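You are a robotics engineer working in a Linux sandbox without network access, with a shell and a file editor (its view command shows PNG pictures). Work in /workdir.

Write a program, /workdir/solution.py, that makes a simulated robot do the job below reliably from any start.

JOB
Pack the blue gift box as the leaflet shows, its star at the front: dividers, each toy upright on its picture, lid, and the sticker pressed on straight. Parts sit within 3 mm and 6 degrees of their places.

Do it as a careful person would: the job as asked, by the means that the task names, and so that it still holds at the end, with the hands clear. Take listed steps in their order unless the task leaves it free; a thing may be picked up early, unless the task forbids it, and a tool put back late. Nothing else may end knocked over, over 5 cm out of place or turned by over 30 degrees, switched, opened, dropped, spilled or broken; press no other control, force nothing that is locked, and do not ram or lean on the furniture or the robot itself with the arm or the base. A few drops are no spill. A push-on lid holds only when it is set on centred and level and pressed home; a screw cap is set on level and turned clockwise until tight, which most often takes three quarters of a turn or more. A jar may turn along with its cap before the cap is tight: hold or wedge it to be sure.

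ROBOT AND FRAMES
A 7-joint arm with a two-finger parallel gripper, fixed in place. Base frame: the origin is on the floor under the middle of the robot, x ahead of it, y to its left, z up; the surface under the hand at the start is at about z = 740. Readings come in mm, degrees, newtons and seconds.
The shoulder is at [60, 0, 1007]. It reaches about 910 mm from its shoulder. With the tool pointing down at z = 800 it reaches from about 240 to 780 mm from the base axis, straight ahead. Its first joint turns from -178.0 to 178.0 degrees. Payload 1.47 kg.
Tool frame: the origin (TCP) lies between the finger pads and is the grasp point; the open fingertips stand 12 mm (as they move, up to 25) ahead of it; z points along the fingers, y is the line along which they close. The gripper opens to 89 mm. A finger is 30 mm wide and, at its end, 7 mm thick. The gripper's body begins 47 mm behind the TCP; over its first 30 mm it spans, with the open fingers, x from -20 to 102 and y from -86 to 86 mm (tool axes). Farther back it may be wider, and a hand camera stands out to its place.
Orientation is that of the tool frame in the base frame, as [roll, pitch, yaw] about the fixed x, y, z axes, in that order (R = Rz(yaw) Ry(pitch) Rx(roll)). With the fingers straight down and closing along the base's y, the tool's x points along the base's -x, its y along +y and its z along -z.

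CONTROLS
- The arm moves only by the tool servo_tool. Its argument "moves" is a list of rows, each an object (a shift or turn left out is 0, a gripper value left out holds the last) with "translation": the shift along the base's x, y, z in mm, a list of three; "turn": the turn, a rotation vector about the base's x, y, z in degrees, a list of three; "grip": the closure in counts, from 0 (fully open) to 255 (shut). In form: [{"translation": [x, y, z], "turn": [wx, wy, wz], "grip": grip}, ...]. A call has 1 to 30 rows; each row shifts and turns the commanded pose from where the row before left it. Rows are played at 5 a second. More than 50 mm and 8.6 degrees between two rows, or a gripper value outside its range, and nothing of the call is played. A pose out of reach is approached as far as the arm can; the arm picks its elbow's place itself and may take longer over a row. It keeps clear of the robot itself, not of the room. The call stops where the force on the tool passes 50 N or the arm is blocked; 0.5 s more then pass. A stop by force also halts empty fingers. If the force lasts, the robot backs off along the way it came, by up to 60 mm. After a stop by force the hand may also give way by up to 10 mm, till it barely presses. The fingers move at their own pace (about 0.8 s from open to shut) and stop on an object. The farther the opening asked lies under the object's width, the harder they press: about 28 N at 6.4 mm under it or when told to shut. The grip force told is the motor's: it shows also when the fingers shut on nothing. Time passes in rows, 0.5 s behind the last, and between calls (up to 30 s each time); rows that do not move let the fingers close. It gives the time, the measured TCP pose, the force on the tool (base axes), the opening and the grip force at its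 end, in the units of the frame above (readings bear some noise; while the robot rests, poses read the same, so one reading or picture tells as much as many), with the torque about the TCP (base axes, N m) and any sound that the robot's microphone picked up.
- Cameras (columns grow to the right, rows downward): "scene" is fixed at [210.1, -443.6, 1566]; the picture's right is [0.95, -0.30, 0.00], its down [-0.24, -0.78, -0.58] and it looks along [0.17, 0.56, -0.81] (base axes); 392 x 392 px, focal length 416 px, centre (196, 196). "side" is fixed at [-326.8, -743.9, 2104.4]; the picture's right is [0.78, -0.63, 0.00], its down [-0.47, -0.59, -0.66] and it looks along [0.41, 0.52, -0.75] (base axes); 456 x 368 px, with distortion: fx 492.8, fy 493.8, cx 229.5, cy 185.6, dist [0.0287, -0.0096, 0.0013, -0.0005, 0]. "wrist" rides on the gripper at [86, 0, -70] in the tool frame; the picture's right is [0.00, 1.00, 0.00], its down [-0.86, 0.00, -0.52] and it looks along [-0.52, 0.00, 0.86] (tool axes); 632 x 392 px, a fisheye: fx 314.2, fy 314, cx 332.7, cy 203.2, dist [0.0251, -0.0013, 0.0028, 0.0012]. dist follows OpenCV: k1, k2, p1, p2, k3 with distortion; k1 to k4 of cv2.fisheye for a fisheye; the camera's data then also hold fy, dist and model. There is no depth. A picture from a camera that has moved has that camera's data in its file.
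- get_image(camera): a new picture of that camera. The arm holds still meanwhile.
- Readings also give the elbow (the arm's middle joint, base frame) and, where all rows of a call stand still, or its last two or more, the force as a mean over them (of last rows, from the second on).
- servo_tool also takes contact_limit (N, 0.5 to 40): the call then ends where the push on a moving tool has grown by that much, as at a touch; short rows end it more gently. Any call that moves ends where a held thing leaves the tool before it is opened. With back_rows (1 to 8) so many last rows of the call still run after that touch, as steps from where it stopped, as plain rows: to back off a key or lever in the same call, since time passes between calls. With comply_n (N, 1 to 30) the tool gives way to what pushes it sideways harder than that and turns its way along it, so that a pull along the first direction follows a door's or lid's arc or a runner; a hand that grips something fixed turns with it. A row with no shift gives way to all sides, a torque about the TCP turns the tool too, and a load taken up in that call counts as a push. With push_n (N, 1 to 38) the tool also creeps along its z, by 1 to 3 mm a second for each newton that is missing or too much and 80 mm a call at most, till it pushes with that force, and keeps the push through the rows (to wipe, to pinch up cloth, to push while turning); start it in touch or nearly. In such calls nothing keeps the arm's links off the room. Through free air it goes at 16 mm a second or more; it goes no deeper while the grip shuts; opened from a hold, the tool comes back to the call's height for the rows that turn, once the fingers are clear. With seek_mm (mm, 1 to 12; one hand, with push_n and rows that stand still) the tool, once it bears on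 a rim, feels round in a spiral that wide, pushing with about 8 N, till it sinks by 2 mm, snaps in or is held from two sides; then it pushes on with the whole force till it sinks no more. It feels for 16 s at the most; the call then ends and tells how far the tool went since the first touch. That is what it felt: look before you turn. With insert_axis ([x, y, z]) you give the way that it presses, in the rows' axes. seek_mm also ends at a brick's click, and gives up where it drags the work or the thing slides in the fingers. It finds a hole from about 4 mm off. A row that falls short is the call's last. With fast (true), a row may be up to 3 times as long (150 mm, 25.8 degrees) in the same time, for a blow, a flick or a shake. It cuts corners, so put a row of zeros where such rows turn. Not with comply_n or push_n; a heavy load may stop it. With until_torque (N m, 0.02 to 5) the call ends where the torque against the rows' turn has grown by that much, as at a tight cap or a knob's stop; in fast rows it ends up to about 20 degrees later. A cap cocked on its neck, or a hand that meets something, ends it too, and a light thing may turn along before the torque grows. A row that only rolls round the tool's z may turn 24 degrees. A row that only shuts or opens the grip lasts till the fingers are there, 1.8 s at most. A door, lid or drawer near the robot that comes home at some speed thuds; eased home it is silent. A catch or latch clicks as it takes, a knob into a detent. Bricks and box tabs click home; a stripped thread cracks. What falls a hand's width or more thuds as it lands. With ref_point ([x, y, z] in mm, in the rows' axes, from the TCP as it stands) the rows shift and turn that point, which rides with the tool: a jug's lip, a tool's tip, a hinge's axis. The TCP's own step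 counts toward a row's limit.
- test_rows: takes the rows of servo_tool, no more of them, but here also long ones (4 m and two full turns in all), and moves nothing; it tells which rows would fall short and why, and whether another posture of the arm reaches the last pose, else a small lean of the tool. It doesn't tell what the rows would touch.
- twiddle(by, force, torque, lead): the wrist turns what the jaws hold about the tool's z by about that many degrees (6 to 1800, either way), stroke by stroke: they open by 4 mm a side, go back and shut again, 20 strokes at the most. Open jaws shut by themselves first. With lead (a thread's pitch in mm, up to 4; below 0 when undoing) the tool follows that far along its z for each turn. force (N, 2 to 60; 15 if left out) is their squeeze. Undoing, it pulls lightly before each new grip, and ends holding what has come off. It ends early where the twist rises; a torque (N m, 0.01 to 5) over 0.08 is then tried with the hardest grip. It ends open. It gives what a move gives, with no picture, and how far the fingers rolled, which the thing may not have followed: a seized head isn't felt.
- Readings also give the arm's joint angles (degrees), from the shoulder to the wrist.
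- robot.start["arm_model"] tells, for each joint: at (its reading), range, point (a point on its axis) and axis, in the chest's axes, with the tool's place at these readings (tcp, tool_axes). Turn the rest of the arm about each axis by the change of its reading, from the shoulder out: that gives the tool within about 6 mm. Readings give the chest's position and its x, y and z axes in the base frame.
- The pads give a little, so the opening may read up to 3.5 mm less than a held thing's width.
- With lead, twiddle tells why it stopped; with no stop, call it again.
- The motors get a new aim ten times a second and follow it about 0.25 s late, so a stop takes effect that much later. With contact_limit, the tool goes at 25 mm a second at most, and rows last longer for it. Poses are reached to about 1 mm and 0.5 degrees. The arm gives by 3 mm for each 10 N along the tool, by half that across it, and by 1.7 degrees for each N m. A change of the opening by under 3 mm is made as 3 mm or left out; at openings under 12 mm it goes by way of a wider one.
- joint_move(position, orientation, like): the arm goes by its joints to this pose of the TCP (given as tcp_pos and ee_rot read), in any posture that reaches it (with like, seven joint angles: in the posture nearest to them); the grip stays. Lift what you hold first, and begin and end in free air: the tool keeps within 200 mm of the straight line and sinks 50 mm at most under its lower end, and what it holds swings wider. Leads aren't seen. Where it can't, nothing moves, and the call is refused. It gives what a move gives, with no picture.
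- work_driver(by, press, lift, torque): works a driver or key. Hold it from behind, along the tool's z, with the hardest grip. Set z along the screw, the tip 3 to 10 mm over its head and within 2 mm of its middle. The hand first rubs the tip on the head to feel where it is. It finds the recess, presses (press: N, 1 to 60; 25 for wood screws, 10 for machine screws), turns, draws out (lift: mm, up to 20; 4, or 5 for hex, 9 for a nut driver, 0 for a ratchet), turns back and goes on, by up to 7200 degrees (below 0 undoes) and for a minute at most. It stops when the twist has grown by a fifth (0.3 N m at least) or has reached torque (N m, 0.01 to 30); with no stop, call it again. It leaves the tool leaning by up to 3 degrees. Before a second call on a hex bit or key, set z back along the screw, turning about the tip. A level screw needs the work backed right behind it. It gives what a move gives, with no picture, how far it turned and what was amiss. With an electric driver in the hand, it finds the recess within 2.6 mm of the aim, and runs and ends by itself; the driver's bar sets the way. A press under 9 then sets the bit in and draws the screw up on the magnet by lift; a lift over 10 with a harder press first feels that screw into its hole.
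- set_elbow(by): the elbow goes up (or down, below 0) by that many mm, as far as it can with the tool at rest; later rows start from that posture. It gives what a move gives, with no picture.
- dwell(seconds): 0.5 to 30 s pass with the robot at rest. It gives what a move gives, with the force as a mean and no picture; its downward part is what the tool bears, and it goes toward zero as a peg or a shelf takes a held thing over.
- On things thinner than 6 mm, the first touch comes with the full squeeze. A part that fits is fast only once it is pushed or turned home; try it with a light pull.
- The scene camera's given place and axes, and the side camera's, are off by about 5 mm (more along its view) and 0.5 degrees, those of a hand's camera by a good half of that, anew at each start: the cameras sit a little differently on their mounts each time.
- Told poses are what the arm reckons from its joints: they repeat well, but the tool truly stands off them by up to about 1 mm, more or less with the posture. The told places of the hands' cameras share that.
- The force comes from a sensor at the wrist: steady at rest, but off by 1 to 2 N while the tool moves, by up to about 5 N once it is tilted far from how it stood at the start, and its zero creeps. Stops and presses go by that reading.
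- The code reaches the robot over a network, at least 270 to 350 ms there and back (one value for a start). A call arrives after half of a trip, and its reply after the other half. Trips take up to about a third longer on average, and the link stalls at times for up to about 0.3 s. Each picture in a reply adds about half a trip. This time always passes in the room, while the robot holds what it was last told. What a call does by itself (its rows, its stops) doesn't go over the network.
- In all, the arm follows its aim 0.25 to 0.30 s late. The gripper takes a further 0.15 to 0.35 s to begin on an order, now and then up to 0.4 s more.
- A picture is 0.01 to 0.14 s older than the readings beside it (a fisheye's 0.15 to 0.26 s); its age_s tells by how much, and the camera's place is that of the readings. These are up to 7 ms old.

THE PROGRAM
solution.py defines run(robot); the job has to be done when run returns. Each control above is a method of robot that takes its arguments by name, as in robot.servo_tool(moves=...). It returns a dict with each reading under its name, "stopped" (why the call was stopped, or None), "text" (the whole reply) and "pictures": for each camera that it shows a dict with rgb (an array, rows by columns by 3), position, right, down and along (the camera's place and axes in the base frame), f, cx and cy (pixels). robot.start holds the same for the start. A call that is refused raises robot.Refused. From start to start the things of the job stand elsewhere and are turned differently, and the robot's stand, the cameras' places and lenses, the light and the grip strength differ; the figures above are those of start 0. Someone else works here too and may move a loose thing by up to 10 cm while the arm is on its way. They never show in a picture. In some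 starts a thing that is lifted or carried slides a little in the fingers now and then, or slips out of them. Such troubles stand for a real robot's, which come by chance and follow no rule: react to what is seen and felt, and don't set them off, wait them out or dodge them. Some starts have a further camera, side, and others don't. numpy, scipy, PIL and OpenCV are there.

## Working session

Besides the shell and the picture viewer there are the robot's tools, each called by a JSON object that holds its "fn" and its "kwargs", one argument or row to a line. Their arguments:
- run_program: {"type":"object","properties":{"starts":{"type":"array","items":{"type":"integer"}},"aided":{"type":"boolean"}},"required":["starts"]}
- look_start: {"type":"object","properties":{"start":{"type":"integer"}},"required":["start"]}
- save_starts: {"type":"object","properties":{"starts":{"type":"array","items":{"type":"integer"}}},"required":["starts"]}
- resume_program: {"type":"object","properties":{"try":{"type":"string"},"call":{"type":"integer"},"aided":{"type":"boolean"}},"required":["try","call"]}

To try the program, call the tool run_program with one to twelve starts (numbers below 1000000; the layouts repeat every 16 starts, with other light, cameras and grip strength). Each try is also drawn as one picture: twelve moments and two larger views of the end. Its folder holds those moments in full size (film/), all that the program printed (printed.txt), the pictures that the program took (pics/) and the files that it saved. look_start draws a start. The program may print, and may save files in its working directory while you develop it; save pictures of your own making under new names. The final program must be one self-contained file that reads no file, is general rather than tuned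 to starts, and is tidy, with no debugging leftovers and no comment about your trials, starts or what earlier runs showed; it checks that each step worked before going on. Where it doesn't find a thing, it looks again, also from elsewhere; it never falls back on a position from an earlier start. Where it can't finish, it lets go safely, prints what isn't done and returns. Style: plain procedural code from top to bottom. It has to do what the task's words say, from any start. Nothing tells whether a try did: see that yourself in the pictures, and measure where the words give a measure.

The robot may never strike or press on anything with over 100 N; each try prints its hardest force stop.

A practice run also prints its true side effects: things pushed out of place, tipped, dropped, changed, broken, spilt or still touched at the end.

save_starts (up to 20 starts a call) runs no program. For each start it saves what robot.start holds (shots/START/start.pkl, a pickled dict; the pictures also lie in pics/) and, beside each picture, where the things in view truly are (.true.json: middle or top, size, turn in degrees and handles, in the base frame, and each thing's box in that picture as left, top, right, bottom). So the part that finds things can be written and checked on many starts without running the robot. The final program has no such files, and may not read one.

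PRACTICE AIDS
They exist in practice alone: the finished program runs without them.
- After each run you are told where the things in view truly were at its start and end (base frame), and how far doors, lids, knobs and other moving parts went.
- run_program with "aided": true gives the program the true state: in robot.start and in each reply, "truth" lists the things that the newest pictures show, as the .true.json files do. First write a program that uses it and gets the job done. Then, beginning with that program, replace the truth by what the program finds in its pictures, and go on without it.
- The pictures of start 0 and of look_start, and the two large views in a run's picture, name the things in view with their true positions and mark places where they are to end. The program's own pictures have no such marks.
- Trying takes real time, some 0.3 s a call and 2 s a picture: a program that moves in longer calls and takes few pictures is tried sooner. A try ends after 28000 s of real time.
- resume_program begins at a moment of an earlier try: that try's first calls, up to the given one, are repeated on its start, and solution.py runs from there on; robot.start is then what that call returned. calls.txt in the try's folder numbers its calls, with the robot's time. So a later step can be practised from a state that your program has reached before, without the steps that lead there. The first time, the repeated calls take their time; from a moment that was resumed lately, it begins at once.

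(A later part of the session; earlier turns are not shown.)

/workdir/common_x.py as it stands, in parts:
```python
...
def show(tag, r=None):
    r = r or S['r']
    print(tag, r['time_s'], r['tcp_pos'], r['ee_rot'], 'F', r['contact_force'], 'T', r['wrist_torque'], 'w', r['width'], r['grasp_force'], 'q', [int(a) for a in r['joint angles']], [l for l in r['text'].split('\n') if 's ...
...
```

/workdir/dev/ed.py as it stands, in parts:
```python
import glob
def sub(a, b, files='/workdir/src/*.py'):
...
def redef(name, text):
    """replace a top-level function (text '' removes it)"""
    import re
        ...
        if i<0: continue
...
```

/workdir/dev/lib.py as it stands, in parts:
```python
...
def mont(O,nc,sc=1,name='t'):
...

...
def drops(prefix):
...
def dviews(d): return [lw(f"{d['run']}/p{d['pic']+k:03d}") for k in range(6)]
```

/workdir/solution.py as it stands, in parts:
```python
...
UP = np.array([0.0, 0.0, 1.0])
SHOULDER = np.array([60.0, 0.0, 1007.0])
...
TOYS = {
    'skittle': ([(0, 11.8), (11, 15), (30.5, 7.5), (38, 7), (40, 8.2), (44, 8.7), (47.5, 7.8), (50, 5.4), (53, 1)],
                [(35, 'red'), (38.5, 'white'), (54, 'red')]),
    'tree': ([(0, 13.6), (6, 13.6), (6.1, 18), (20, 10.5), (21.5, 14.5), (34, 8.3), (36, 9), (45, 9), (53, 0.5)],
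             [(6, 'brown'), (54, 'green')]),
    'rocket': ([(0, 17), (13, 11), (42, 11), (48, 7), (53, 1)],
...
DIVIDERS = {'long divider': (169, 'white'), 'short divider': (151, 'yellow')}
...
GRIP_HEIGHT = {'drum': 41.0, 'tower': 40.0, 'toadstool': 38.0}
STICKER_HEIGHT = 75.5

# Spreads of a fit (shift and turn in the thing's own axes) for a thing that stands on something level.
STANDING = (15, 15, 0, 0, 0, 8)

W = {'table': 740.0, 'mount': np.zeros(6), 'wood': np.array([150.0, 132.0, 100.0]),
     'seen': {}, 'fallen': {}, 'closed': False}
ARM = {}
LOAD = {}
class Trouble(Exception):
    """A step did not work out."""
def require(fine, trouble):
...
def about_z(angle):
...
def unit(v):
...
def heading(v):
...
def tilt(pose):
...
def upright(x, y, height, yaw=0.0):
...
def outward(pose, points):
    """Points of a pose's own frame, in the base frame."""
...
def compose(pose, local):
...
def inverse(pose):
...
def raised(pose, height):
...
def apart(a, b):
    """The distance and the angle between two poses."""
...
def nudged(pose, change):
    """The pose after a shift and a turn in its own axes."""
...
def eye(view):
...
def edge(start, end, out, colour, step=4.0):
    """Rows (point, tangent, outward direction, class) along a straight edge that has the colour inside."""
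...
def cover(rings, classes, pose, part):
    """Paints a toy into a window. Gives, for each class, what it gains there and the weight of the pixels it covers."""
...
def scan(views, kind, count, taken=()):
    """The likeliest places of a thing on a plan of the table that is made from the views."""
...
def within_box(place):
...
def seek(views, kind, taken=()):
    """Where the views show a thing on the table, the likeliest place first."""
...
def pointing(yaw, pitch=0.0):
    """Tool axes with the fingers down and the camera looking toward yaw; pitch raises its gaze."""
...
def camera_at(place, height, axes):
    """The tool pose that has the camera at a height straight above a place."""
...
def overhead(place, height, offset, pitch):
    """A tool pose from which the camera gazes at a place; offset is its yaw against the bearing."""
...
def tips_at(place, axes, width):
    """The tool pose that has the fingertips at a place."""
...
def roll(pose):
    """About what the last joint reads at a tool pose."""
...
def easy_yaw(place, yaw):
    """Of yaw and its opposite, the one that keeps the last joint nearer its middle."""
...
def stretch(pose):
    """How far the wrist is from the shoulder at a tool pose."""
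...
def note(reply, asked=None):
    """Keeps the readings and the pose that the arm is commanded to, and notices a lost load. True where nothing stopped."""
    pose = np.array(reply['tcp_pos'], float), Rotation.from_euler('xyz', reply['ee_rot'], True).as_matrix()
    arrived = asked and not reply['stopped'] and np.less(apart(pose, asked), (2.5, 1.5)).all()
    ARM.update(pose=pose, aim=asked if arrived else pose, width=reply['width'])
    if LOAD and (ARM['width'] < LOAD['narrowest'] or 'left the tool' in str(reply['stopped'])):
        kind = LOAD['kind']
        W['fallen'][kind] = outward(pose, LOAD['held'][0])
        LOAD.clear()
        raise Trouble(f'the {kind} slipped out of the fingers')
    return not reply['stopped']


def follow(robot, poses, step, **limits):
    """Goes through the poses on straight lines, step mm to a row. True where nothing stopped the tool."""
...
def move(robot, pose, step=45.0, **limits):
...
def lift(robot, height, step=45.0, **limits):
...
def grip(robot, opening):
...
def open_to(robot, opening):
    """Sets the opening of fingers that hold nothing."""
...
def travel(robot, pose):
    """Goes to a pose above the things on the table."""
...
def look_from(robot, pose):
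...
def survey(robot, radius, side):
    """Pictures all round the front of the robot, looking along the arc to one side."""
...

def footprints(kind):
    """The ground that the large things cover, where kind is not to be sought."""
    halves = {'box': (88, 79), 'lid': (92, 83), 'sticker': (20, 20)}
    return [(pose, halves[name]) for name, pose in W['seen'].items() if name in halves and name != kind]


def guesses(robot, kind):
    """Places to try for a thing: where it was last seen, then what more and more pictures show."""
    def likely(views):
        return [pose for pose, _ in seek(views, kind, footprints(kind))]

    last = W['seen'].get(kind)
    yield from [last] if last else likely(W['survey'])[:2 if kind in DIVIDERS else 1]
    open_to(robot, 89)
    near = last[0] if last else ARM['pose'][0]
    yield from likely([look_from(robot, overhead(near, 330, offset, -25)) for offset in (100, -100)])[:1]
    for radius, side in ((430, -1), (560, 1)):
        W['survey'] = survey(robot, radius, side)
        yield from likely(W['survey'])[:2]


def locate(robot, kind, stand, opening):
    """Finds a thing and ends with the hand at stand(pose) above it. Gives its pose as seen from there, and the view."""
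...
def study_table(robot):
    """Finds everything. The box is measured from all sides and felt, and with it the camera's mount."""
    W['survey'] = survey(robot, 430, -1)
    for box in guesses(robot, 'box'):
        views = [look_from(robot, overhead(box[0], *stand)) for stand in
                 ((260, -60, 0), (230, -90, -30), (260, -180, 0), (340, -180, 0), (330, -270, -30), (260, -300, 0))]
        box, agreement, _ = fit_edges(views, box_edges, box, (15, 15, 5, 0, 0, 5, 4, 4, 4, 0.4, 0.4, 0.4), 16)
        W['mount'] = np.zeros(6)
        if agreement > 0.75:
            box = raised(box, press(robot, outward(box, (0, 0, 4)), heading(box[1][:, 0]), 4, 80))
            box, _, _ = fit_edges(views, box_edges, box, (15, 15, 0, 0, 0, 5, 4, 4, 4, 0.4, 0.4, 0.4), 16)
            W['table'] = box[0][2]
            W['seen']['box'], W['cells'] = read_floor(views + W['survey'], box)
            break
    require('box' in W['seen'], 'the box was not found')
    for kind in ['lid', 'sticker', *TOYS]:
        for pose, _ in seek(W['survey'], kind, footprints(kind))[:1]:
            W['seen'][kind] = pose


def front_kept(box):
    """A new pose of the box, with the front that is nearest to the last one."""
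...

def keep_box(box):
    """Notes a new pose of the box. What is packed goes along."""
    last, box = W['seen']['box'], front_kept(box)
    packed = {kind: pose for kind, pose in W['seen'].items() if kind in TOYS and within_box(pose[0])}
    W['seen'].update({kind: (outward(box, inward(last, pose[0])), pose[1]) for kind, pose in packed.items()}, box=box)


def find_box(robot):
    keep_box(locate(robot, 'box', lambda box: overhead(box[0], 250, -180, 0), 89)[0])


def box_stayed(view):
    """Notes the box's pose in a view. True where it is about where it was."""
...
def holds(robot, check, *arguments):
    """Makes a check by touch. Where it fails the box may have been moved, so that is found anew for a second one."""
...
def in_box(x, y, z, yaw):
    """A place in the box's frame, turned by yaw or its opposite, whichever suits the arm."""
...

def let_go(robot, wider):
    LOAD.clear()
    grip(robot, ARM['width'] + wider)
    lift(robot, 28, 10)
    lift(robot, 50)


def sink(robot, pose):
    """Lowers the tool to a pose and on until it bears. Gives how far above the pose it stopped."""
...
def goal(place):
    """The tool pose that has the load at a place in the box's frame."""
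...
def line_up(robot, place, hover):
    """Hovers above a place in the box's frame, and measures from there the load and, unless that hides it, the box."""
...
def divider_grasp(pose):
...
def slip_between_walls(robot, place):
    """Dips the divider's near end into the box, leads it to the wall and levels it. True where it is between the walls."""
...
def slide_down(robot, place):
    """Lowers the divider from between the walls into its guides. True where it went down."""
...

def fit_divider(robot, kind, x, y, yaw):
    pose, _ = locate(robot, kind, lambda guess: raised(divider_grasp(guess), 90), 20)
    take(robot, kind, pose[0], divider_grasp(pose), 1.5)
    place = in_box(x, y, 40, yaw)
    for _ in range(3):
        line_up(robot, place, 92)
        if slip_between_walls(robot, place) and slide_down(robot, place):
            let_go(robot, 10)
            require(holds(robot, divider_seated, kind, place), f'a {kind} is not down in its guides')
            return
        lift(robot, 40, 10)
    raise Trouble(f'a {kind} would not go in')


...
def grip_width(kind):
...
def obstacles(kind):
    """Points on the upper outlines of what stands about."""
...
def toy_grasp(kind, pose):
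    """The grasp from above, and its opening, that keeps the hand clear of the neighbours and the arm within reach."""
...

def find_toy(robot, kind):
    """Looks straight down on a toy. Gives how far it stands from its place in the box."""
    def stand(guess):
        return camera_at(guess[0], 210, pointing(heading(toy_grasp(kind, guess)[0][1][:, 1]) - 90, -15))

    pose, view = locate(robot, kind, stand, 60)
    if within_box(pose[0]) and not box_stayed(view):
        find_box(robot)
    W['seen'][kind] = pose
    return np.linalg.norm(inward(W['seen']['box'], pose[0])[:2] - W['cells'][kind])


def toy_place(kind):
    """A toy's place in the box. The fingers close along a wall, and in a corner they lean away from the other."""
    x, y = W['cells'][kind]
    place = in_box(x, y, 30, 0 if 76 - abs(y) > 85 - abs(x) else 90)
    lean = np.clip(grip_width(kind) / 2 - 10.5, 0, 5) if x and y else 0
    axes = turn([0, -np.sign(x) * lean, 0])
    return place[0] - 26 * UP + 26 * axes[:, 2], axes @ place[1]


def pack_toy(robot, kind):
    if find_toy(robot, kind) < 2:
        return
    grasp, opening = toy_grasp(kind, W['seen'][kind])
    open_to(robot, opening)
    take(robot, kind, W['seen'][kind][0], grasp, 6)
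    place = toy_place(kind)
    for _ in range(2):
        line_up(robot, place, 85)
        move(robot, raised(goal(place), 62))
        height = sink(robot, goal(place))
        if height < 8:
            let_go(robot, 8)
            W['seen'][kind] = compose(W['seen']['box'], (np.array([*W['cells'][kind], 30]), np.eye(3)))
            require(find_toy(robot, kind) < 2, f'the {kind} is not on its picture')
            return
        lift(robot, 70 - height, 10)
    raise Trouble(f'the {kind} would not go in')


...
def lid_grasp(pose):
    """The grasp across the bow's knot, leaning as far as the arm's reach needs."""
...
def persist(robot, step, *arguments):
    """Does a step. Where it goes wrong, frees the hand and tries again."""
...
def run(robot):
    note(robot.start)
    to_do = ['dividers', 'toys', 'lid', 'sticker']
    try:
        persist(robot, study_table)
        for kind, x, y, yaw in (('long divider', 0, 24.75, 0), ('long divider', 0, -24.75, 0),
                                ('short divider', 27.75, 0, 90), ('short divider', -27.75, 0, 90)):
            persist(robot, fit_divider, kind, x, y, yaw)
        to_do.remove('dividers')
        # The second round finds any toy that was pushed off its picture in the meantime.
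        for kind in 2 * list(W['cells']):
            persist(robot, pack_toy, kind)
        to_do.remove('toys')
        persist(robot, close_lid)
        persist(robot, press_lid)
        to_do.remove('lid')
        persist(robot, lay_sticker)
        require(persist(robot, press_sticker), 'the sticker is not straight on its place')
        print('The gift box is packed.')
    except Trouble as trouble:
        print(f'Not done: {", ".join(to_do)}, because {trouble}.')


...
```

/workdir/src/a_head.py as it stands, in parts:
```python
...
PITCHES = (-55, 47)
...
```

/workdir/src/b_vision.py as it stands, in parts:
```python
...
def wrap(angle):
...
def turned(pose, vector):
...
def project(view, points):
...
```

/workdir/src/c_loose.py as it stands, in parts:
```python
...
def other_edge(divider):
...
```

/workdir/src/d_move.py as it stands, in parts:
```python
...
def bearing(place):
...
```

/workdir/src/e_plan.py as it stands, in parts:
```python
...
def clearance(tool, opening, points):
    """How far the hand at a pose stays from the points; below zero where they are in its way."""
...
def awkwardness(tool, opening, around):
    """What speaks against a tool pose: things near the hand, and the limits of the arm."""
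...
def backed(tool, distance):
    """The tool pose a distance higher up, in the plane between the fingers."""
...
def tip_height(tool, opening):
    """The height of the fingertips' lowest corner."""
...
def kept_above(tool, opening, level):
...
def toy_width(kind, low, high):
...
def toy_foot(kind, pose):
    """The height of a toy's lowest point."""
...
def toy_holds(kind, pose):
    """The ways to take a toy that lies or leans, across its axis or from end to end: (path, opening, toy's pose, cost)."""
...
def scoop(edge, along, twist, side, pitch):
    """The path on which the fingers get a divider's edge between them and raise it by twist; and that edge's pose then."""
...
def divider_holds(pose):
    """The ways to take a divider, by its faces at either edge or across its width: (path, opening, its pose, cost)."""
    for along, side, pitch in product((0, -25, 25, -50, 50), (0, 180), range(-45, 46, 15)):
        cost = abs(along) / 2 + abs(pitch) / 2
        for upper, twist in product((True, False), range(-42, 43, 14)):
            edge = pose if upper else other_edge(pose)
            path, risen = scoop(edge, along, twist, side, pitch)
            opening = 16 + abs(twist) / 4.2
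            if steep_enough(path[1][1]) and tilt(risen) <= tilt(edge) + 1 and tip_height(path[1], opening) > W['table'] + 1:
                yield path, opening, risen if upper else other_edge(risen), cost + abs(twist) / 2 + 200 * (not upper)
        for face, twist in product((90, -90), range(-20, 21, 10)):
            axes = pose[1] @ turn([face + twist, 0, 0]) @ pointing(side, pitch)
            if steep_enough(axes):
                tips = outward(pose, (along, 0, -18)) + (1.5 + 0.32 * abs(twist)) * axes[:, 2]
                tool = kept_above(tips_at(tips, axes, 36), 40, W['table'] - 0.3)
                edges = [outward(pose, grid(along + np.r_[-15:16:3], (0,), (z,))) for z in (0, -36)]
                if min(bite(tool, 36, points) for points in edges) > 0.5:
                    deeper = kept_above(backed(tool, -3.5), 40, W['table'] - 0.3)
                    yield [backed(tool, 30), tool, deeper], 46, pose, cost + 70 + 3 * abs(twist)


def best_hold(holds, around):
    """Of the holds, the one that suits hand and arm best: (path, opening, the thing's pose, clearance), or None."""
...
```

```bash
cd /workdir; cat > src/f_mend.py <<'E'


# ---------------------------------------------------------------- putting right what has fallen

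def search(robot, kind):
    """Finds a toy, a divider or the lid, however it lies."""
    leaflet = [(W['seen']['leaflet'], FOOTPRINTS['leaflet'])]
    for views in outlooks(robot, kind):
        places = [pose[0] for pose, _ in scan(views, kind, 6 if kind in TOYS else 2, leaflet)]
        places += [W['seen'][kind][0]] if kind in W['seen'] else []
        for guess, score in ranked(any_pose(views, kind, place) for place in places)[:3]:
            if score > 0.25 and np.linalg.norm(guess[0] - SHOULDER) < 820:
                pose, score = any_pose(views_about(robot, guess[0], 240), kind, guess[0])
                if score > 0.45:
                    return pose
    raise Trouble(f'the {kind} was not found')


def set_down(robot, tool, wider, margin=8):
    """Carries the load to a tool pose, lowers it until it bears and opens the fingers."""
    kind = LOAD['kind']
    travel(robot, raised(tool, 85))
    move(robot, raised(tool, 60))
    require(sink(robot, tool) < margin, f'the {kind} met something as it was set down')
    W['seen'][kind] = compose(tool, LOAD['held'])
    LOAD.clear()
    grip(robot, ARM['width'] + wider)


def put_back(robot):
    """Returns the load to where it stood at first."""
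    home = W['home'][LOAD['kind']]
    around = obstacles(LOAD['kind'], home[0])
    tools = [compose(turned(home, yaw * UP), inverse(LOAD['held'])) for yaw in (0, 180)]
    set_down(robot, min(tools, key=lambda tool: awkwardness(tool, 0, around[around[:, 2] > home[0][2] + 5])), 12)
    let_go(robot, 0)


def toy_rest(kind):
    """The tool pose that stands the held toy on a free spot, or else lays it there so that the next hold can."""
    held, opening = LOAD['held'], ARM['width'] + 16
    slopes = {pitch: tilt(compose((UP, pointing(0, pitch)), held)) for pitch in range(PITCHES[0], PITCHES[1] + 1)}
    stands = min(slopes.values()) < 12
    pitch = min(slopes, key=lambda pitch: abs(slopes[pitch] - 90 * (not stands)) + abs(pitch) / 20)
    homes = np.array([pose[0] for name, pose in W['home'].items() if name in TOYS])
    options = []
    for spot in np.unique((homes[:, None] + homes).reshape(-1, 3) / 2, axis=0):
        around = obstacles(kind, spot)
        crowding = max(60 - np.linalg.norm((around[0] - spot)[:2]), 0) ** 2 / 3
        for yaw in range(0, 360, 30):
            toy = spot, pointing(yaw, pitch) @ held[1]
            tool = compose(raised(toy, W['table'] - toy_foot(kind, toy)), inverse(held))
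            tool = kept_above(tool, opening, W['table'])
            cost = awkwardness(tool, opening, around) + crowding + np.linalg.norm(spot - np.median(homes, 0)) / 5
            if not stands:
                cost += min(awkwardness(tips_at(spot - 16 * UP, pointing(heading(toy[1][:, 2]) + side, lean), 30), 40, around)
                            for side, lean in ((0, -45), (180, 45)))
            options.append((tool, -cost))
    return ranked(options)[0][0]


def right_toy(robot, kind, pose):
    """Takes a toy one step toward standing. True where it stands."""
    floor = W['table'] + 4 * within_box(pose[0])
    pose = (pose[0], np.eye(3)) if tilt(pose) < 10 else pose
    gap = toy_foot(kind, pose) - floor
    W['seen'][kind] = pose = raised(pose, -gap * (gap < 5))
    if tilt(pose) > 0:
        hold = best_hold(toy_holds(kind, pose), obstacles(kind, pose[0]))
        require(hold, f'the {kind} lies where the hand cannot take it')
        path, opening, pose, _ = hold
        open_to(robot, opening)
        take(robot, kind, pose, path, 6)
        set_down(robot, toy_rest(kind), 16)
        let_go(robot, 0)
    return tilt(pose) == 0


def rake(robot, divider):
    """Drags a leaning divider away from what it leans on, so that it falls flat."""
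    low, high = sorted(outward(divider, [(0, 0, 0), (0, 0, -36)]), key=lambda point: point[2])
    away = unit((low - high) * [1, 1, 0])
    tool = tips_at(high + 19 * away, pointing(easy_yaw(high, heading(away))), 0)
    open_to(robot, 0)
    travel(robot, raised(tool, 90))
    move(robot, raised(tool, low[2] - high[2]), 3, contact_limit=3)
    move(robot, (ARM['aim'][0] + 30 * away, tool[1]), 1.5, push_n=3)
    lift(robot, 90)


def lay_on_rim(robot, kind):
    """Lays the held divider across a corner of the box's rim, where a finger can get under its inner edge."""
    by_faces = ARM['width'] < 10
    held = other_edge(LOAD['held']) if by_faces else LOAD['held']
    around = obstacles(kind, W['seen']['box'][0])
    options = []
    for x, y, face in product((-1, 1), repeat=3):
        inside = unit(np.array([-x, -y, 0.0]))
        rest = compose(W['seen']['box'], ([85 * x, 76 * y, 63.5] + 66 * inside,
                                          np.array([np.cross(face * UP, inside), face * UP, inside]).T))
        scoops = [scoop(rest, 0, -45 * face, side, 0) for side in (0, 180)]
        (_, entry, shut), risen = scoops[0]
        tool = compose(risen if by_faces else rest, inverse(held))
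        cost = awkwardness(raised(tool, 20), 26, around) + min(awkwardness(path[1], 26, around) for path, _ in scoops)
        options.append(((tool, entry[0] - shut[0], risen[1][:, 2]), -cost - 1e6 * (tilt(tool) < 110)))
    tool, down, out = ranked(options)[0][0]
    set_down(robot, tool, 23 if by_faces else 10, 25)
    if by_faces:
        follow(robot, [(tool[0] + down, tool[1]), (tool[0] + down + 35 * out, tool[1])], 3, contact_limit=8)
    let_go(robot, 0)


def right_divider(robot, kind, pose):
    """Takes a divider one step toward standing in its rack. True where it stands."""
    if tilt(pose) < 8 and abs(pose[1][2, 0]) < 0.03:
        height = pose[0][2] - W['table']
        W['seen'][kind] = upright(*pose[0][:2], 41 if abs(height - 41) < 3 else height, heading(pose[1][:, 0]))
        return True
    hold = best_hold(divider_holds(pose), obstacles(kind, pose[0]))
    if not hold or hold[3] < -2:
        rake(robot, pose)
        return False
    path, opening, pose, _ = hold
    open_to(robot, opening)
    take(robot, kind, pose, path, 1.5)
    if ARM['width'] < 10 and LOAD['held'][1][2, 2] < 0:
        put_back(robot)
        return True
    lay_on_rim(robot, kind)
    return False


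def right_lid(robot, kind, pose):
    """Sets the lid back on the table, unless it lies there."""
    if tilt(pose) < 3 and pose[0][2] < W['table'] + 4:
        W['seen'][kind] = upright(*pose[0][:2], 0, heading(pose[1][:, 0]))
        return True
    require(tilt(pose) < 50, 'the lid lies where the hand cannot take it')
    on_lid = compose(inverse(W['home'][kind]), lid_grasp(W['home'][kind]))
    grasp = min((compose(turned(pose, yaw * UP), on_lid) for yaw in (0, 180)), key=lambda tool: abs(roll(tool)))
    open_to(robot, 40)
    take(robot, kind, pose, [backed(grasp, 28), grasp], 12)
    put_back(robot)
    return True


def recover(robot, kind):
    """Finds a thing that no longer stands where it stood, and works on it until it stands. Gives its pose."""
    step = right_toy if kind in TOYS else right_divider if kind in DIVIDERS else right_lid
    W['fallen'].add(kind)
    if kind != 'lid':
        find_box(robot)
    for _ in range(6):
        W['seen'][kind] = search(robot, kind)
        if step(robot, kind, W['seen'][kind]):
            W['fallen'].remove(kind)
            return W['seen'][kind]
    raise Trouble(f'the {kind} could not be put right')
E
cat > mk.sh <<'E'
#!/bin/bash
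cd /workdir; cat src/{a_head,b_vision,c_find,c_loose,d_move,e_plan,e_steps,f_mend,f_main}.py "$@" > solution.py; python3 -m py_compile solution.py; wc -l solution.py
E
cd dev; python3 - <<'E'
from ed import *
sub("'fallen': {}","'fallen': set()")
sub("STICKER_HEIGHT = 75.5\n","""STICKER_HEIGHT = 75.5
# Half the length and width of the ground that things cover.
FOOTPRINTS = {'box': (88, 79), 'lid': (92, 83), 'sticker': (20, 20), 'leaflet': (200, 150), **dict.fromkeys(DIVIDERS, (90, 8))}
""")
sub("""        W['fallen'][kind] = outward(pose, LOAD['held'][0])
""","""        W['seen'][kind] = upright(*outward(pose, LOAD['held'][0])[:2], 26)
        W['fallen'].add(kind)
""")
sub("range(-42, 43, 14)","range(-45, 46, 15)"); sub("16 + abs(twist) / 4.2","16 + abs(twist) / 4.5")
redef('footprints','''
def views_about(robot, place, height):
    open_to(robot, 89)
    return [look_from(robot, overhead(place, height, offset, -8)) for offset in (90, 0, -90)]


def outlooks(robot, kind):
    """Ever wider sets of pictures: about the place where a thing was last seen, then of the whole table."""
    yield views_about(robot, W['seen'][kind][0], 320) if kind in W['seen'] else W['survey']
    for radius, side in ((430, -1), (560, 1)):
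        W['survey'] = survey(robot, radius, side)
        yield W['survey']


def footprints(kind):
    """The ground that other things cover, where kind is not to be sought."""
    return [(pose, FOOTPRINTS[name]) for name, pose in W['seen'].items() if name in FOOTPRINTS and name != kind
            and not (name in DIVIDERS and within_box(pose[0]))]
''')
redef('guesses','''
def guesses(robot, kind):
    """Places to try for a thing: where it was last seen, then what more and more pictures show."""
    if kind in W['seen'] and kind not in W['fallen']:
        yield W['seen'][kind]
    if kind in ('box', 'sticker'):
        for views in outlooks(robot, kind):
            yield from [pose for pose, _ in seek(views, kind, footprints(kind))[:2]]
    else:
        yield recover(robot, kind)
''')
sub("""    for kind in ['lid', 'sticker', *TOYS]:
        for pose, _ in seek(W['survey'], kind, footprints(kind))[:1]:
            W['seen'][kind] = pose
""","""    W['seen']['leaflet'] = nudged(scan(views + W['survey'], 'leaflet', 1)[0][0], 150 * np.eye(6)[1])
    for kind in ['lid', 'sticker', *TOYS, *DIVIDERS]:
        found = [(pose, score - max(np.linalg.norm(pose[0] - box[0]) - 500, 0) / 1000)
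                 for pose, score in seek(W['survey'], kind, footprints(kind))]
        if found:
            W['seen'][kind] = W['home'][kind] = ranked(found)[0][0]
""")
redef('keep_box','''
def keep_box(box):
    """Notes a new pose of the box. What is packed goes along."""
    shift = compose(front_kept(box), inverse(W['seen']['box']))
    W['seen'].update({kind: compose(shift, pose) for kind, pose in W['seen'].items() if within_box(pose[0])})
''')
redef('seize','''
def from_above(place, grasp):
    """For an upright thing at a place: its pose once the fingers have squared it, and the path to the grasp."""
    across = grasp[1][:, 1]
    along = unit(np.cross(across, UP))
    place = place - across * (across @ (place - grasp[0]))
    return (place, np.array([along, across, np.cross(along, across)]).T), [raised(grasp, 28), grasp]


def seize(robot, kind, pose, path, narrowest):
    """Goes along a path and grips the thing, which then has this pose."""
    opening = ARM['width']
    travel(robot, raised(path[0], 32))
    move(robot, path[0])
    if not follow(robot, path[1:], 5, contact_limit=6):
        require(apart(ARM['pose'], path[-1])[0] < 4.5, f'the fingers met something at the {kind}')
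        lift(robot, 1.5)
    grip(robot, 0)
    require(narrowest < ARM['width'] < opening - 3, f'the fingers missed the {kind}')
    LOAD.update(kind=kind, narrowest=narrowest, source=ARM['aim'], held=compose(inverse(ARM['aim']), pose))
''')
redef('take','''
def take(robot, kind, pose, path, narrowest):
    seize(robot, kind, pose, path, narrowest)
    lift(robot, 30, 8)
    lift(robot, 52, 20)
''')
redef('let_go','''
def let_go(robot, wider):
    LOAD.clear()
    open_to(robot, ARM['width'] + wider)
    lift(robot, 28, 10)
    lift(robot, 50)
''')
redef('fit_divider','''
def fit_divider(robot, kind):
    pose, _ = locate(robot, kind, lambda guess: raised(divider_grasp(guess), 90), 20)
    W['seen'][kind] = pose
    if abs(pose[0][2] - W['table'] - 41) < 0.5 and not within_box(pose[0]):
        W['home'][kind] = pose
    take(robot, kind, *from_above(pose[0], divider_grasp(pose)), 1.5)
    x, y, yaw = DIVIDERS[kind][2]
    place = in_box(x, y, 40, yaw)
    for _ in range(3):
        line_up(robot, place, 92)
        if slip_between_walls(robot, place) and slide_down(robot, place):
            W['seen'][kind] = compose(W['seen']['box'], place)
            let_go(robot, 10)
            require(holds(robot, divider_seated, kind, place), f'the {kind} is not down in its guides')
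            return
        lift(robot, 40, 10)
    raise Trouble(f'the {kind} would not go in')
''')
redef('find_toy','''
def find_toy(robot, kind):
    """Looks straight down on a toy. Gives the way from where it stands to its place in the box."""
    def stand(guess):
        return camera_at(guess[0], 210, pointing(heading(toy_grasp(kind, guess)[0][1][:, 1]) - 90, -15))

    pose, view = locate(robot, kind, stand, 60)
    if within_box(pose[0]) and not box_stayed(view):
        find_box(robot)
    W['seen'][kind] = pose
    return outward(W['seen']['box'], (*W['cells'][kind], 30)) - pose[0]
''')
sub("np.clip(grip_width(kind) / 2 - 10.5, 0, 5)","np.clip(toy_width(kind, GRIP_HEIGHT.get(kind, 37.5), 52) / 2 - 10.5, 0, 5)")
redef('pack_toy','''
def settle_toy(robot, kind):
    """Lets a toy go in its cell. Where it stands off its picture, takes it in the same way and moves it by that much."""
    for left in (2, 1, 0):
        release, box = ARM['aim'], W['seen']['box']
        W['seen'][kind] = compose(box, (np.array([*W['cells'][kind], 30]), np.eye(3)))
        let_go(robot, 8)
        opening = ARM['width']
        way = find_toy(robot, kind)
        if not (left and 1.6 < np.linalg.norm(way) < 6 and apart(box, W['seen']['box'])[0] < 4):
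            break
        open_to(robot, opening)
        seize(robot, kind, *from_above(W['seen'][kind][0], release), 6)
        lift(robot, 6, 3)
        sink(robot, (release[0] + way, release[1]))
    require(np.linalg.norm(way) < 2.3, f'the {kind} is not on its picture')


def pack_toy(robot, kind):
    if np.linalg.norm(find_toy(robot, kind)) < 2.3:
        return
    grasp, opening = toy_grasp(kind, W['seen'][kind])
    open_to(robot, opening)
    take(robot, kind, *from_above(W['seen'][kind][0], grasp), 6)
    place = toy_place(kind)
    for _ in range(2):
        line_up(robot, place, 85)
        move(robot, raised(goal(place), 62))
        height = sink(robot, goal(place))
        if height < 8:
            return settle_toy(robot, kind)
        lift(robot, 70 - height, 10)
    raise Trouble(f'the {kind} would not go in')
''')
sub("""    find_box(robot)
    W['seen']['lid'], _ = locate(robot, 'lid', lambda guess: raised(lid_grasp(guess), 110), 36)
    take(robot, 'lid', W['seen']['lid'][0], lid_grasp(W['seen']['lid']), 12)
""","""    if 'lid' in W['fallen']:
        recover(robot, 'lid')
        for kind in W['cells']:
            persist(robot, pack_toy, kind)
    find_box(robot)
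    pose, _ = locate(robot, 'lid', lambda guess: raised(lid_grasp(guess), 110), 36)
    W['seen']['lid'] = W['home']['lid'] = pose
    take(robot, 'lid', *from_above(pose[0], lid_grasp(pose)), 12)
""")
sub("""        for kind, x, y, yaw in (('long divider', 0, 24.75, 0), ('long divider', 0, -24.75, 0),
                                ('short divider', 27.75, 0, 90), ('short divider', -27.75, 0, 90)):
            persist(robot, fit_divider, kind, x, y, yaw)
""","""        for kind in DIVIDERS:
            persist(robot, fit_divider, kind)
""")
E
cat > t21.py <<'E'
from t20 import *
S=pickle.load(open('seen.pkl','rb'))
def load(d):
    V=dviews(d); own=dict(W['seen']); seen=S[d['run']]; W['home']=dict(seen); W['seen']=dict(seen,**{k:v for k,v in own.items() if k in ('box','lid','sticker')}); return V
def say(h,d):
    if not h: return 'NONE'
    path,op,P,c=h; t=path[1]; l=compose(inverse(t),P)
    return f"c {c:5.1f} open {op:.0f} lean {180-tilt(t):.0f} roll {roll(t):.0f} stretch {stretch(t):.0f} tip {tip_height(t,op)-740:.1f} held z {l[1][:,2].round(1)} at {l[0].round()}"
if 'd' in sys.argv[1]:
  for d in drops('032'):
    V=load(d); kind={'long divider':'back divider','short divider':'left divider'}[d['kind']]; t=time.time()
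    for k in DIVIDERS: W['seen'].pop(k)
    P,s=any_pose(V[2:5],kind,d['at'])
    h=best_hold(divider_holds(P),obstacles(kind,P[0]))
    print(d['run'][-3:],d['kind'][:5],d['tilt'],f"e {np.linalg.norm(outward(P,(0,0,-18))-d['at']):.0f}",say(h,d),f'{time.time()-t:.0f}s',flush=True)
if 't' in sys.argv[1]:
  for d in drops('033'):
    V=load(d); kind=d['kind']; t=time.time(); box=W['seen']['box']
    for k,(L,_,(x,y,yaw)) in DIVIDERS.items(): W['seen'][k]=compose(box,(np.array([x,y,40]),about_z(yaw)))
    for k in TOYS: W['seen'].pop(k,0)
    for v in V:
        for t_ in v['rec']['truth']:
            if 'wooden' in t_['name']: W['seen'][t_['name'][7:]]=(np.array(t_['centre']),np.eye(3))
    P,s=any_pose(V[3:6],kind,d['at']+[3,-3,4])
    gap=toy_foot(kind,P)-W['table']-4*within_box(P[0]); P=raised(P,-gap*(gap<5))
    h=best_hold(toy_holds(kind,P),obstacles(kind,P[0])) if tilt(P)>10 else None
    print(d['run'][-3:],kind[:5],d['tilt'],'box' if within_box(P[0]) else '   ',f"s {s:.2f} e {np.linalg.norm(P[0]-d['at']):.0f} gap {gap:.0f} tilt {tilt(P):.0f}",say(h,d) if tilt(P)>10 else '',f'{time.time()-t:.0f}s',flush=True)
E
python3 t21.py d > d.txt & python3 t21.py t; wait; cat d.txt
```

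```text
212 rocke 98     s 0.85 e 2 gap -1 tilt 96 c   6.7 open 41 lean 28 roll 51 stretch 431 tip 1.1 held z [-0.9 -0.   0.5] at [-12.   0.  29.] 1s
212 tree 103     s 0.87 e 1 gap 0 tilt 101 c  10.7 open 49 lean 15 roll 3 stretch 396 tip 4.4 held z [ 1.  -0.   0.2] at [15.  0. 21.] 2s
212 skitt 102 box s 0.88 e 1 gap 36 tilt 103 c  10.1 open 44 lean 3 roll -23 stretch 490 tip 50.2 held z [ 1.  -0.   0.2] at [15.  0. 22.] 2s
212 toads 85     s 0.76 e 0 gap 1 tilt 84 c   4.5 open 39 lean 56 roll -47 stretch 275 tip 1.0 held z [-0.5 -0.  -0.9] at [ 3.  0. 36.] 2s
212 light 0 box s 0.48 e 1 gap 2 tilt 0  1s
212 bell 0     s 0.84 e 2 gap 2 tilt 0  1s
212 cupca 0 box s 0.84 e 2 gap 60 tilt 0  1s
212 drum 90     s 0.87 e 3 gap 1 tilt 90 c   8.3 open 56 lean 0 roll -48 stretch 468 tip 8.9 held z [-0.  1.  0.] at [ 8.  3. 14.] 2s
213 rocke 98     s 0.88 e 1 gap -1 tilt 97 c   9.6 open 36 lean 15 roll -24 stretch 226 tip 1.1 held z [-1.  -0.   0.2] at [16.  0. 18.] 1s
213 tree 0 box s 0.66 e 1 gap 2 tilt 0  1s
213 skitt 0     s 0.82 e 1 gap 1 tilt 0  1s
213 toads 85     s 0.85 e 2 gap 0 tilt 83 c  12.4 open 46 lean 19 roll -94 stretch 411 tip 2.8 held z [-0.9 -0.  -0.3] at [15.  0. 24.] 1s
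213 light 97     s 0.73 e 1 gap 1 tilt 99 c   6.4 open 62 lean 9 roll -10 stretch 380 tip 1.0 held z [-0.  1.  0.] at [-8. -0. 15.] 1s
213 bell 103     s 0.91 e 1 gap -0 tilt 102 c   8.9 open 20 lean 15 roll -67 stretch 229 tip 1.1 held z [-1.  -0.   0.2] at [16.  0. 19.] 1s
213 tower 0     s 0.88 e 1 gap 76 tilt 0  1s
213 cupca 61 box s 0.70 e 1 gap 20 tilt 64 c  -2.7 open 42 lean 28 roll -89 stretch 511 tip 26.9 held z [ 0.9 -0.  -0.3] at [ 0. -0. 19.] 2s
213 drum 0     s 0.60 e 3 gap 1 tilt 0  1s
214 rocke 0 box s 0.87 e 2 gap 36 tilt 0  1s
214 tree 103     s 0.85 e 2 gap -0 tilt 102 c  12.0 open 43 lean 19 roll -109 stretch 288 tip 0.7 held z [-1. -0. -0.] at [-2.  0. 21.] 1s
214 skitt 100     s 0.81 e 2 gap -0 tilt 104 c   8.9 open 44 lean 16 roll 39 stretch 381 tip 1.7 held z [0.9 0.  0.5] at [13.  0. 21.] 2s
214 toads 85     s 0.88 e 3 gap 0 tilt 85 c  16.2 open 46 lean 25 roll -72 stretch 456 tip 6.3 held z [ 0.9  0.  -0.5] at [-14.  -0.  27.] 1s
214 light 97     s 0.66 e 1 gap -0 tilt 96 c   6.9 open 42 lean 48 roll -75 stretch 368 tip 0.8 held z [-0.8 -0.  -0.6] at [-9.  0. 22.] 1s
214 bell 0     s 0.87 e 2 gap 2 tilt 0  1s
214 tower 93     s 0.89 e 1 gap -0 tilt 93 c   9.4 open 42 lean 45 roll -68 stretch 261 tip 0.7 held z [-0.8  0.  -0.6] at [ 4. -0. 32.] 1s
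214 cupca 77     s 0.87 e 2 gap 0 tilt 79 c  11.5 open 44 lean 9 roll -17 stretch 624 tip 13.8 held z [ 0.9 -0.  -0.3] at [-15.   0.  24.] 2s
214 drum 90     s 0.82 e 2 gap -0 tilt 92 c   5.8 open 39 lean 19 roll -134 stretch 405 tip 1.1 held z [-1.  -0.  -0.2] at [16.  0. 22.] 1s
215 rocke 98     s 0.85 e 2 gap -1 tilt 96 c  14.1 open 48 lean 34 roll -7 stretch 288 tip 4.5 held z [0.8 0.  0.6] at [11. -0. 28.] 1s
215 tree 0 box s 0.57 e 2 gap -1 tilt 1  1s
215 skitt 100     s 0.82 e 2 gap -0 tilt 103 c   1.0 open 37 lean 48 roll -80 stretch 557 tip 1.6 held z [0.5 0.  0.9] at [ 3.  0. 36.] 2s
215 toads 85     s 0.86 e 2 gap -1 tilt 83 c  11.2 open 39 lean 17 roll 72 stretch 241 tip 1.6 held z [1.  0.  0.2] at [14. -0. 18.] 1s
215 light 97     s 0.75 e 2 gap -1 tilt 100 c  18.3 open 37 lean 10 roll 137 stretch 222 tip 1.6 held z [-1.  0. -0.] at [15.  0. 18.] 1s
215 tower 93     s 0.89 e 2 gap -0 tilt 94 c  13.6 open 42 lean 21 roll -16 stretch 399 tip 1.6 held z [-1.   0.  -0.2] at [-2.  0. 20.] 1s
215 cupca 77     s 0.88 e 2 gap -0 tilt 79 c  27.5 open 44 lean 19 roll 8 stretch 218 tip 1.6 held z [-1. -0. -0.] at [16. -0. 13.] 2s
215 drum 90 box s 0.70 e 5 gap 0 tilt 92 c  -8.5 open 39 lean 2 roll -55 stretch 355 tip 15.9 held z [ 1.  0. -0.] at [15.  0. 19.] 2s
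216 rocke 98     s 0.85 e 2 gap -1 tilt 99 c   9.9 open 63 lean 14 roll -76 stretch 513 tip 0.9 held z [-0.  1.  0.] at [-7. -0. 18.] 1s
216 tree 0 box s 0.75 e 1 gap 0 tilt 3  1s
216 skitt 48 box s 0.68 e 2 gap 3 tilt 45 c  -2.0 open 24 lean 37 roll -36 stretch 406 tip 25.0 held z [ 1.   0.  -0.2] at [-16.   0.  22.] 2s
216 toads 51 box s 0.87 e 2 gap 21 tilt 54 c  -5.1 open 39 lean 38 roll 14 stretch 540 tip 28.8 held z [-1.  -0.  -0.2] at [-0.  0. 19.] 2s
216 light 97     s 0.61 e 1 gap 0 tilt 98 c  22.5 open 46 lean 2 roll 115 stretch 392 tip 3.3 held z [ 1.  -0.   0.2] at [15.  0. 16.] 1s
216 bell 103     s 0.91 e 1 gap 0 tilt 103 c   9.3 open 27 lean 3 roll 29 stretch 343 tip 0.8 held z [ 1.  -0.   0.2] at [-15.   0.  16.] 1s
216 tower 93     s 0.88 e 1 gap 0 tilt 92 c  18.4 open 42 lean 42 roll 113 stretch 399 tip 0.9 held z [-0.8 -0.  -0.6] at [ 9. -0. 27.] 2s
216 drum 90     s 0.81 e 3 gap -0 tilt 89 c  10.7 open 46 lean 15 roll -55 stretch 328 tip 0.9 held z [-1.  0. -0.] at [-15.   0.  16.] 2s
206 long  64 e 2 c  16.0 open 19 lean 47 roll -64 stretch 411 tip 43.2 held z [ 0. -0. -1.] at [ 0.  7. 13.] 3s
206 long  60 e 1 c  26.5 open 16 lean 53 roll 114 stretch 415 tip 37.5 held z [-0.3  0.  -1. ] at [-3.  0. 14.] 3s
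206 short 85 e 1 c  13.0 open 46 lean 11 roll -32 stretch 476 tip 4.7 held z [-0. -1. -0.] at [ 24. -18.  17.] 3s
206 short 59 e 1 c  11.7 open 16 lean 39 roll 22 stretch 544 tip 65.9 held z [ 0.5 -0.  -0.9] at [27.  0. 28.] 3s
207 long  46 e 1 c   3.7 open 23 lean 16 roll -37 stretch 467 tip 11.7 held z [-0. -0. -1.] at [-25. -14.   9.] 3s
207 long  47 e 2 c   7.5 open 23 lean 13 roll -37 stretch 453 tip 17.7 held z [ 0. -0. -1.] at [-50. -14.   9.] 3s
207 short 14 e 1 c  22.1 open 16 lean 14 roll 11 stretch 287 tip 38.1 held z [-0. -0. -1.] at [ 0.  0. 14.] 3s
207 short 23 e 66 c   6.4 open 46 lean 28 roll 11 stretch 209 tip 0.3 held z [-0. -1. -0.] at [ 47. -18.  38.] 3s
208 long  0 e 136 c  20.5 open 46 lean 4 roll -19 stretch 476 tip -0.3 held z [-0.  -0.9 -0.3] at [  0. -17.  12.] 3s
208 long  0 e 1 c  24.6 open 16 lean 1 roll -58 stretch 378 tip 85.9 held z [ 0.  0. -1.] at [ 0.  0. 14.] 3s
208 short 93 e 1 c  24.1 open 46 lean 11 roll -37 stretch 378 tip 4.8 held z [ 0.  1. -0.] at [25. 18. 23.] 3s
208 short 107 e 34 c  23.5 open 46 lean 10 roll -36 stretch 373 tip 5.2 held z [ 0.  1. -0.] at [25. 18. 23.] 3s
209 long  58 e 1 c  11.1 open 19 lean 44 roll -45 stretch 594 tip 38.8 held z [ 0.  0. -1.] at [ 0. -7. 13.] 3s
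209 short 98 e 1 c   8.1 open 46 lean 11 roll 15 stretch 327 tip 27.4 held z [ 0.  1. -0.] at [24. 18. 30.] 3s
209 short 81 e 1 c  13.8 open 46 lean 13 roll -17 stretch 283 tip 5.8 held z [ 0.  1. -0.] at [25. 18. 23.] 3s
210 short 90 e 1 c   1.6 open 46 lean 2 roll -23 stretch 512 tip 19.0 held z [-0.  1. -0.] at [50. 18. 23.] 3s
211 long  38 e 1 c  24.0 open 16 lean 38 roll -62 stretch 472 tip 63.5 held z [ 0. -0. -1.] at [ 0. -0. 14.] 3s
211 long  0 e 121 c  20.8 open 46 lean 14 roll -32 stretch 445 tip -0.5 held z [ 0.1 -0.9 -0.3] at [  0. -17.  15.] 3s
211 short 1 e 1 c  21.5 open 16 lean 1 roll -16 stretch 538 tip 38.6 held z [ 0. -0. -1.] at [ 0. -0. 14.] 3s
211 short 90 e 29 c  -1.5 open 46 lean 5 roll -19 stretch 485 tip 13.4 held z [ 0. -1. -0.] at [ 50. -18.  23.] 3s
```

```bash
cd /workdir/dev; cat > t22.py <<'E'
import sys; sys.argv=['','']
from t21 import *
O=[]
for d in drops('033'):
    if (d['run'][-3:],d['kind'][:4]) not in (('216','ligh'),('214','tree'),('213','toad'),('216','drum'),('215','towe'),('216','bell')): continue
    V=load(d); kind=d['kind']; box=W['seen']['box']
    for k,(L,_,(x,y,yaw)) in DIVIDERS.items(): W['seen'][k]=compose(box,(np.array([x,y,40]),about_z(yaw)))
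    for k in TOYS: W['seen'].pop(k,0)
    for v in V:
        for t_ in v['rec']['truth']:
            if 'wooden' in t_['name']: W['seen'][t_['name'][7:]]=(np.array(t_['centre']),np.eye(3))
    P,s=any_pose(V[3:6],kind,d['at']+[3,-3,4])
    gap=toy_foot(kind,P)-W['table']-4*within_box(P[0]); P=raised(P,-gap*(gap<5))
    ar=obstacles(kind,P[0]); H=[(h,h[3]+awkwardness(h[0][1],h[1],ar)) for h in toy_holds(kind,P)]
    H.sort(key=lambda h:h[1]); print(d['run'],kind,'radius',np.hypot(*(P[0]-SHOULDER)[:2]).round(),'head vs bearing',wrap(heading(P[1][:,2])-bearing(P[0])).round())
    for sel in (H[:1],[h for h in H if compose(inverse(h[0][0][1]),h[0][2])[1][2,2]<-0.45][:2]):
        for h,c in sel: print(f'   {c:.0f} own {h[3]:.0f}',say((*h[:3],clearance(h[0][1],h[1],ar)),d))
    im=V[0]['raw'].copy(); cv2.circle(im,tuple(np.int32(project(V[0],P[0]))),25,(0,255,0),2); O.append(im)
mont(O,3,0.66)
E
python3 t22.py
```

```text
033_start213 toadstool radius 409.0 head vs bearing -87.0
   9 own 6 c  12.4 open 46 lean 19 roll -94 stretch 411 tip 2.8 held z [-0.9 -0.  -0.3] at [15.  0. 24.]
   25 own 19 c  10.4 open 46 lean 23 roll -94 stretch 351 tip 5.9 held z [-0.9 -0.  -0.5] at [ 0.  0. 19.]
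   40 own 25 c   8.6 open 39 lean 23 roll -96 stretch 356 tip 7.1 held z [-0.9 -0.  -0.5] at [14.  0. 27.]
033_start214 tree radius 401.0 head vs bearing -68.0
   46 own 42 c  12.0 open 43 lean 19 roll -109 stretch 288 tip 0.7 held z [-1. -0. -0.] at [-2.  0. 21.]
   445 own 62 c  -2.1 open 36 lean 44 roll -110 stretch 376 tip 0.7 held z [-0.9 -0.  -0.5] at [-8.  0. 22.]
   589 own 42 c  -4.2 open 43 lean 44 roll -110 stretch 376 tip 0.7 held z [-0.9 -0.  -0.5] at [-8.  0. 22.]
033_start215 tower radius 551.0 head vs bearing -162.0
   30 own 30 c  13.6 open 42 lean 21 roll -16 stretch 399 tip 1.6 held z [-1.   0.  -0.2] at [-2.  0. 20.]
   80 own 35 c   5.3 open 42 lean 37 roll -16 stretch 339 tip 1.6 held z [-0.9  0.  -0.5] at [-3.  0. 23.]
   102 own 32 c   3.6 open 42 lean 37 roll -16 stretch 342 tip 1.6 held z [-0.9  0.  -0.5] at [-6.  0. 21.]
033_start216 lighthouse radius 458.0 head vs bearing -113.0
   28 own 24 c  22.5 open 46 lean 2 roll 115 stretch 392 tip 3.3 held z [ 1.  -0.   0.2] at [15.  0. 16.]
   1448 own -45 c -14.4 open 42 lean 38 roll 112 stretch 349 tip 0.9 held z [ 0.9 -0.  -0.5] at [ 1.  0. 21.]
   1483 own -32 c -14.6 open 30 lean 38 roll 110 stretch 349 tip 0.9 held z [ 0.9 -0.  -0.5] at [-8.  0. 29.]
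033_start216 bell radius 392.0 head vs bearing -30.0
   19 own 10 c   9.3 open 27 lean 3 roll 29 stretch 343 tip 0.8 held z [ 1.  -0.   0.2] at [-15.   0.  16.]
   855 own 48 c   0.2 open 32 lean 43 roll -151 stretch 496 tip 0.8 held z [-0.9  0.  -0.5] at [-5.  0. 19.]
   860 own 25 c  -0.2 open 39 lean 43 roll -151 stretch 496 tip 0.8 held z [-0.9  0.  -0.5] at [-5.  0. 19.]
033_start216 drum radius 445.0 head vs bearing -123.0
   28 own 25 c  10.7 open 46 lean 15 roll -55 stretch 328 tip 0.9 held z [-1.  0. -0.] at [-15.   0.  16.]
   42 own -21 c   4.2 open 36 lean 41 roll -57 stretch 266 tip 0.9 held z [-0.8  0.  -0.6] at [-6.  0. 20.]
   58 own -21 c   3.2 open 36 lean 41 roll -58 stretch 264 tip 0.9 held z [-0.8  0.  -0.6] at [-3.  0. 23.]
```

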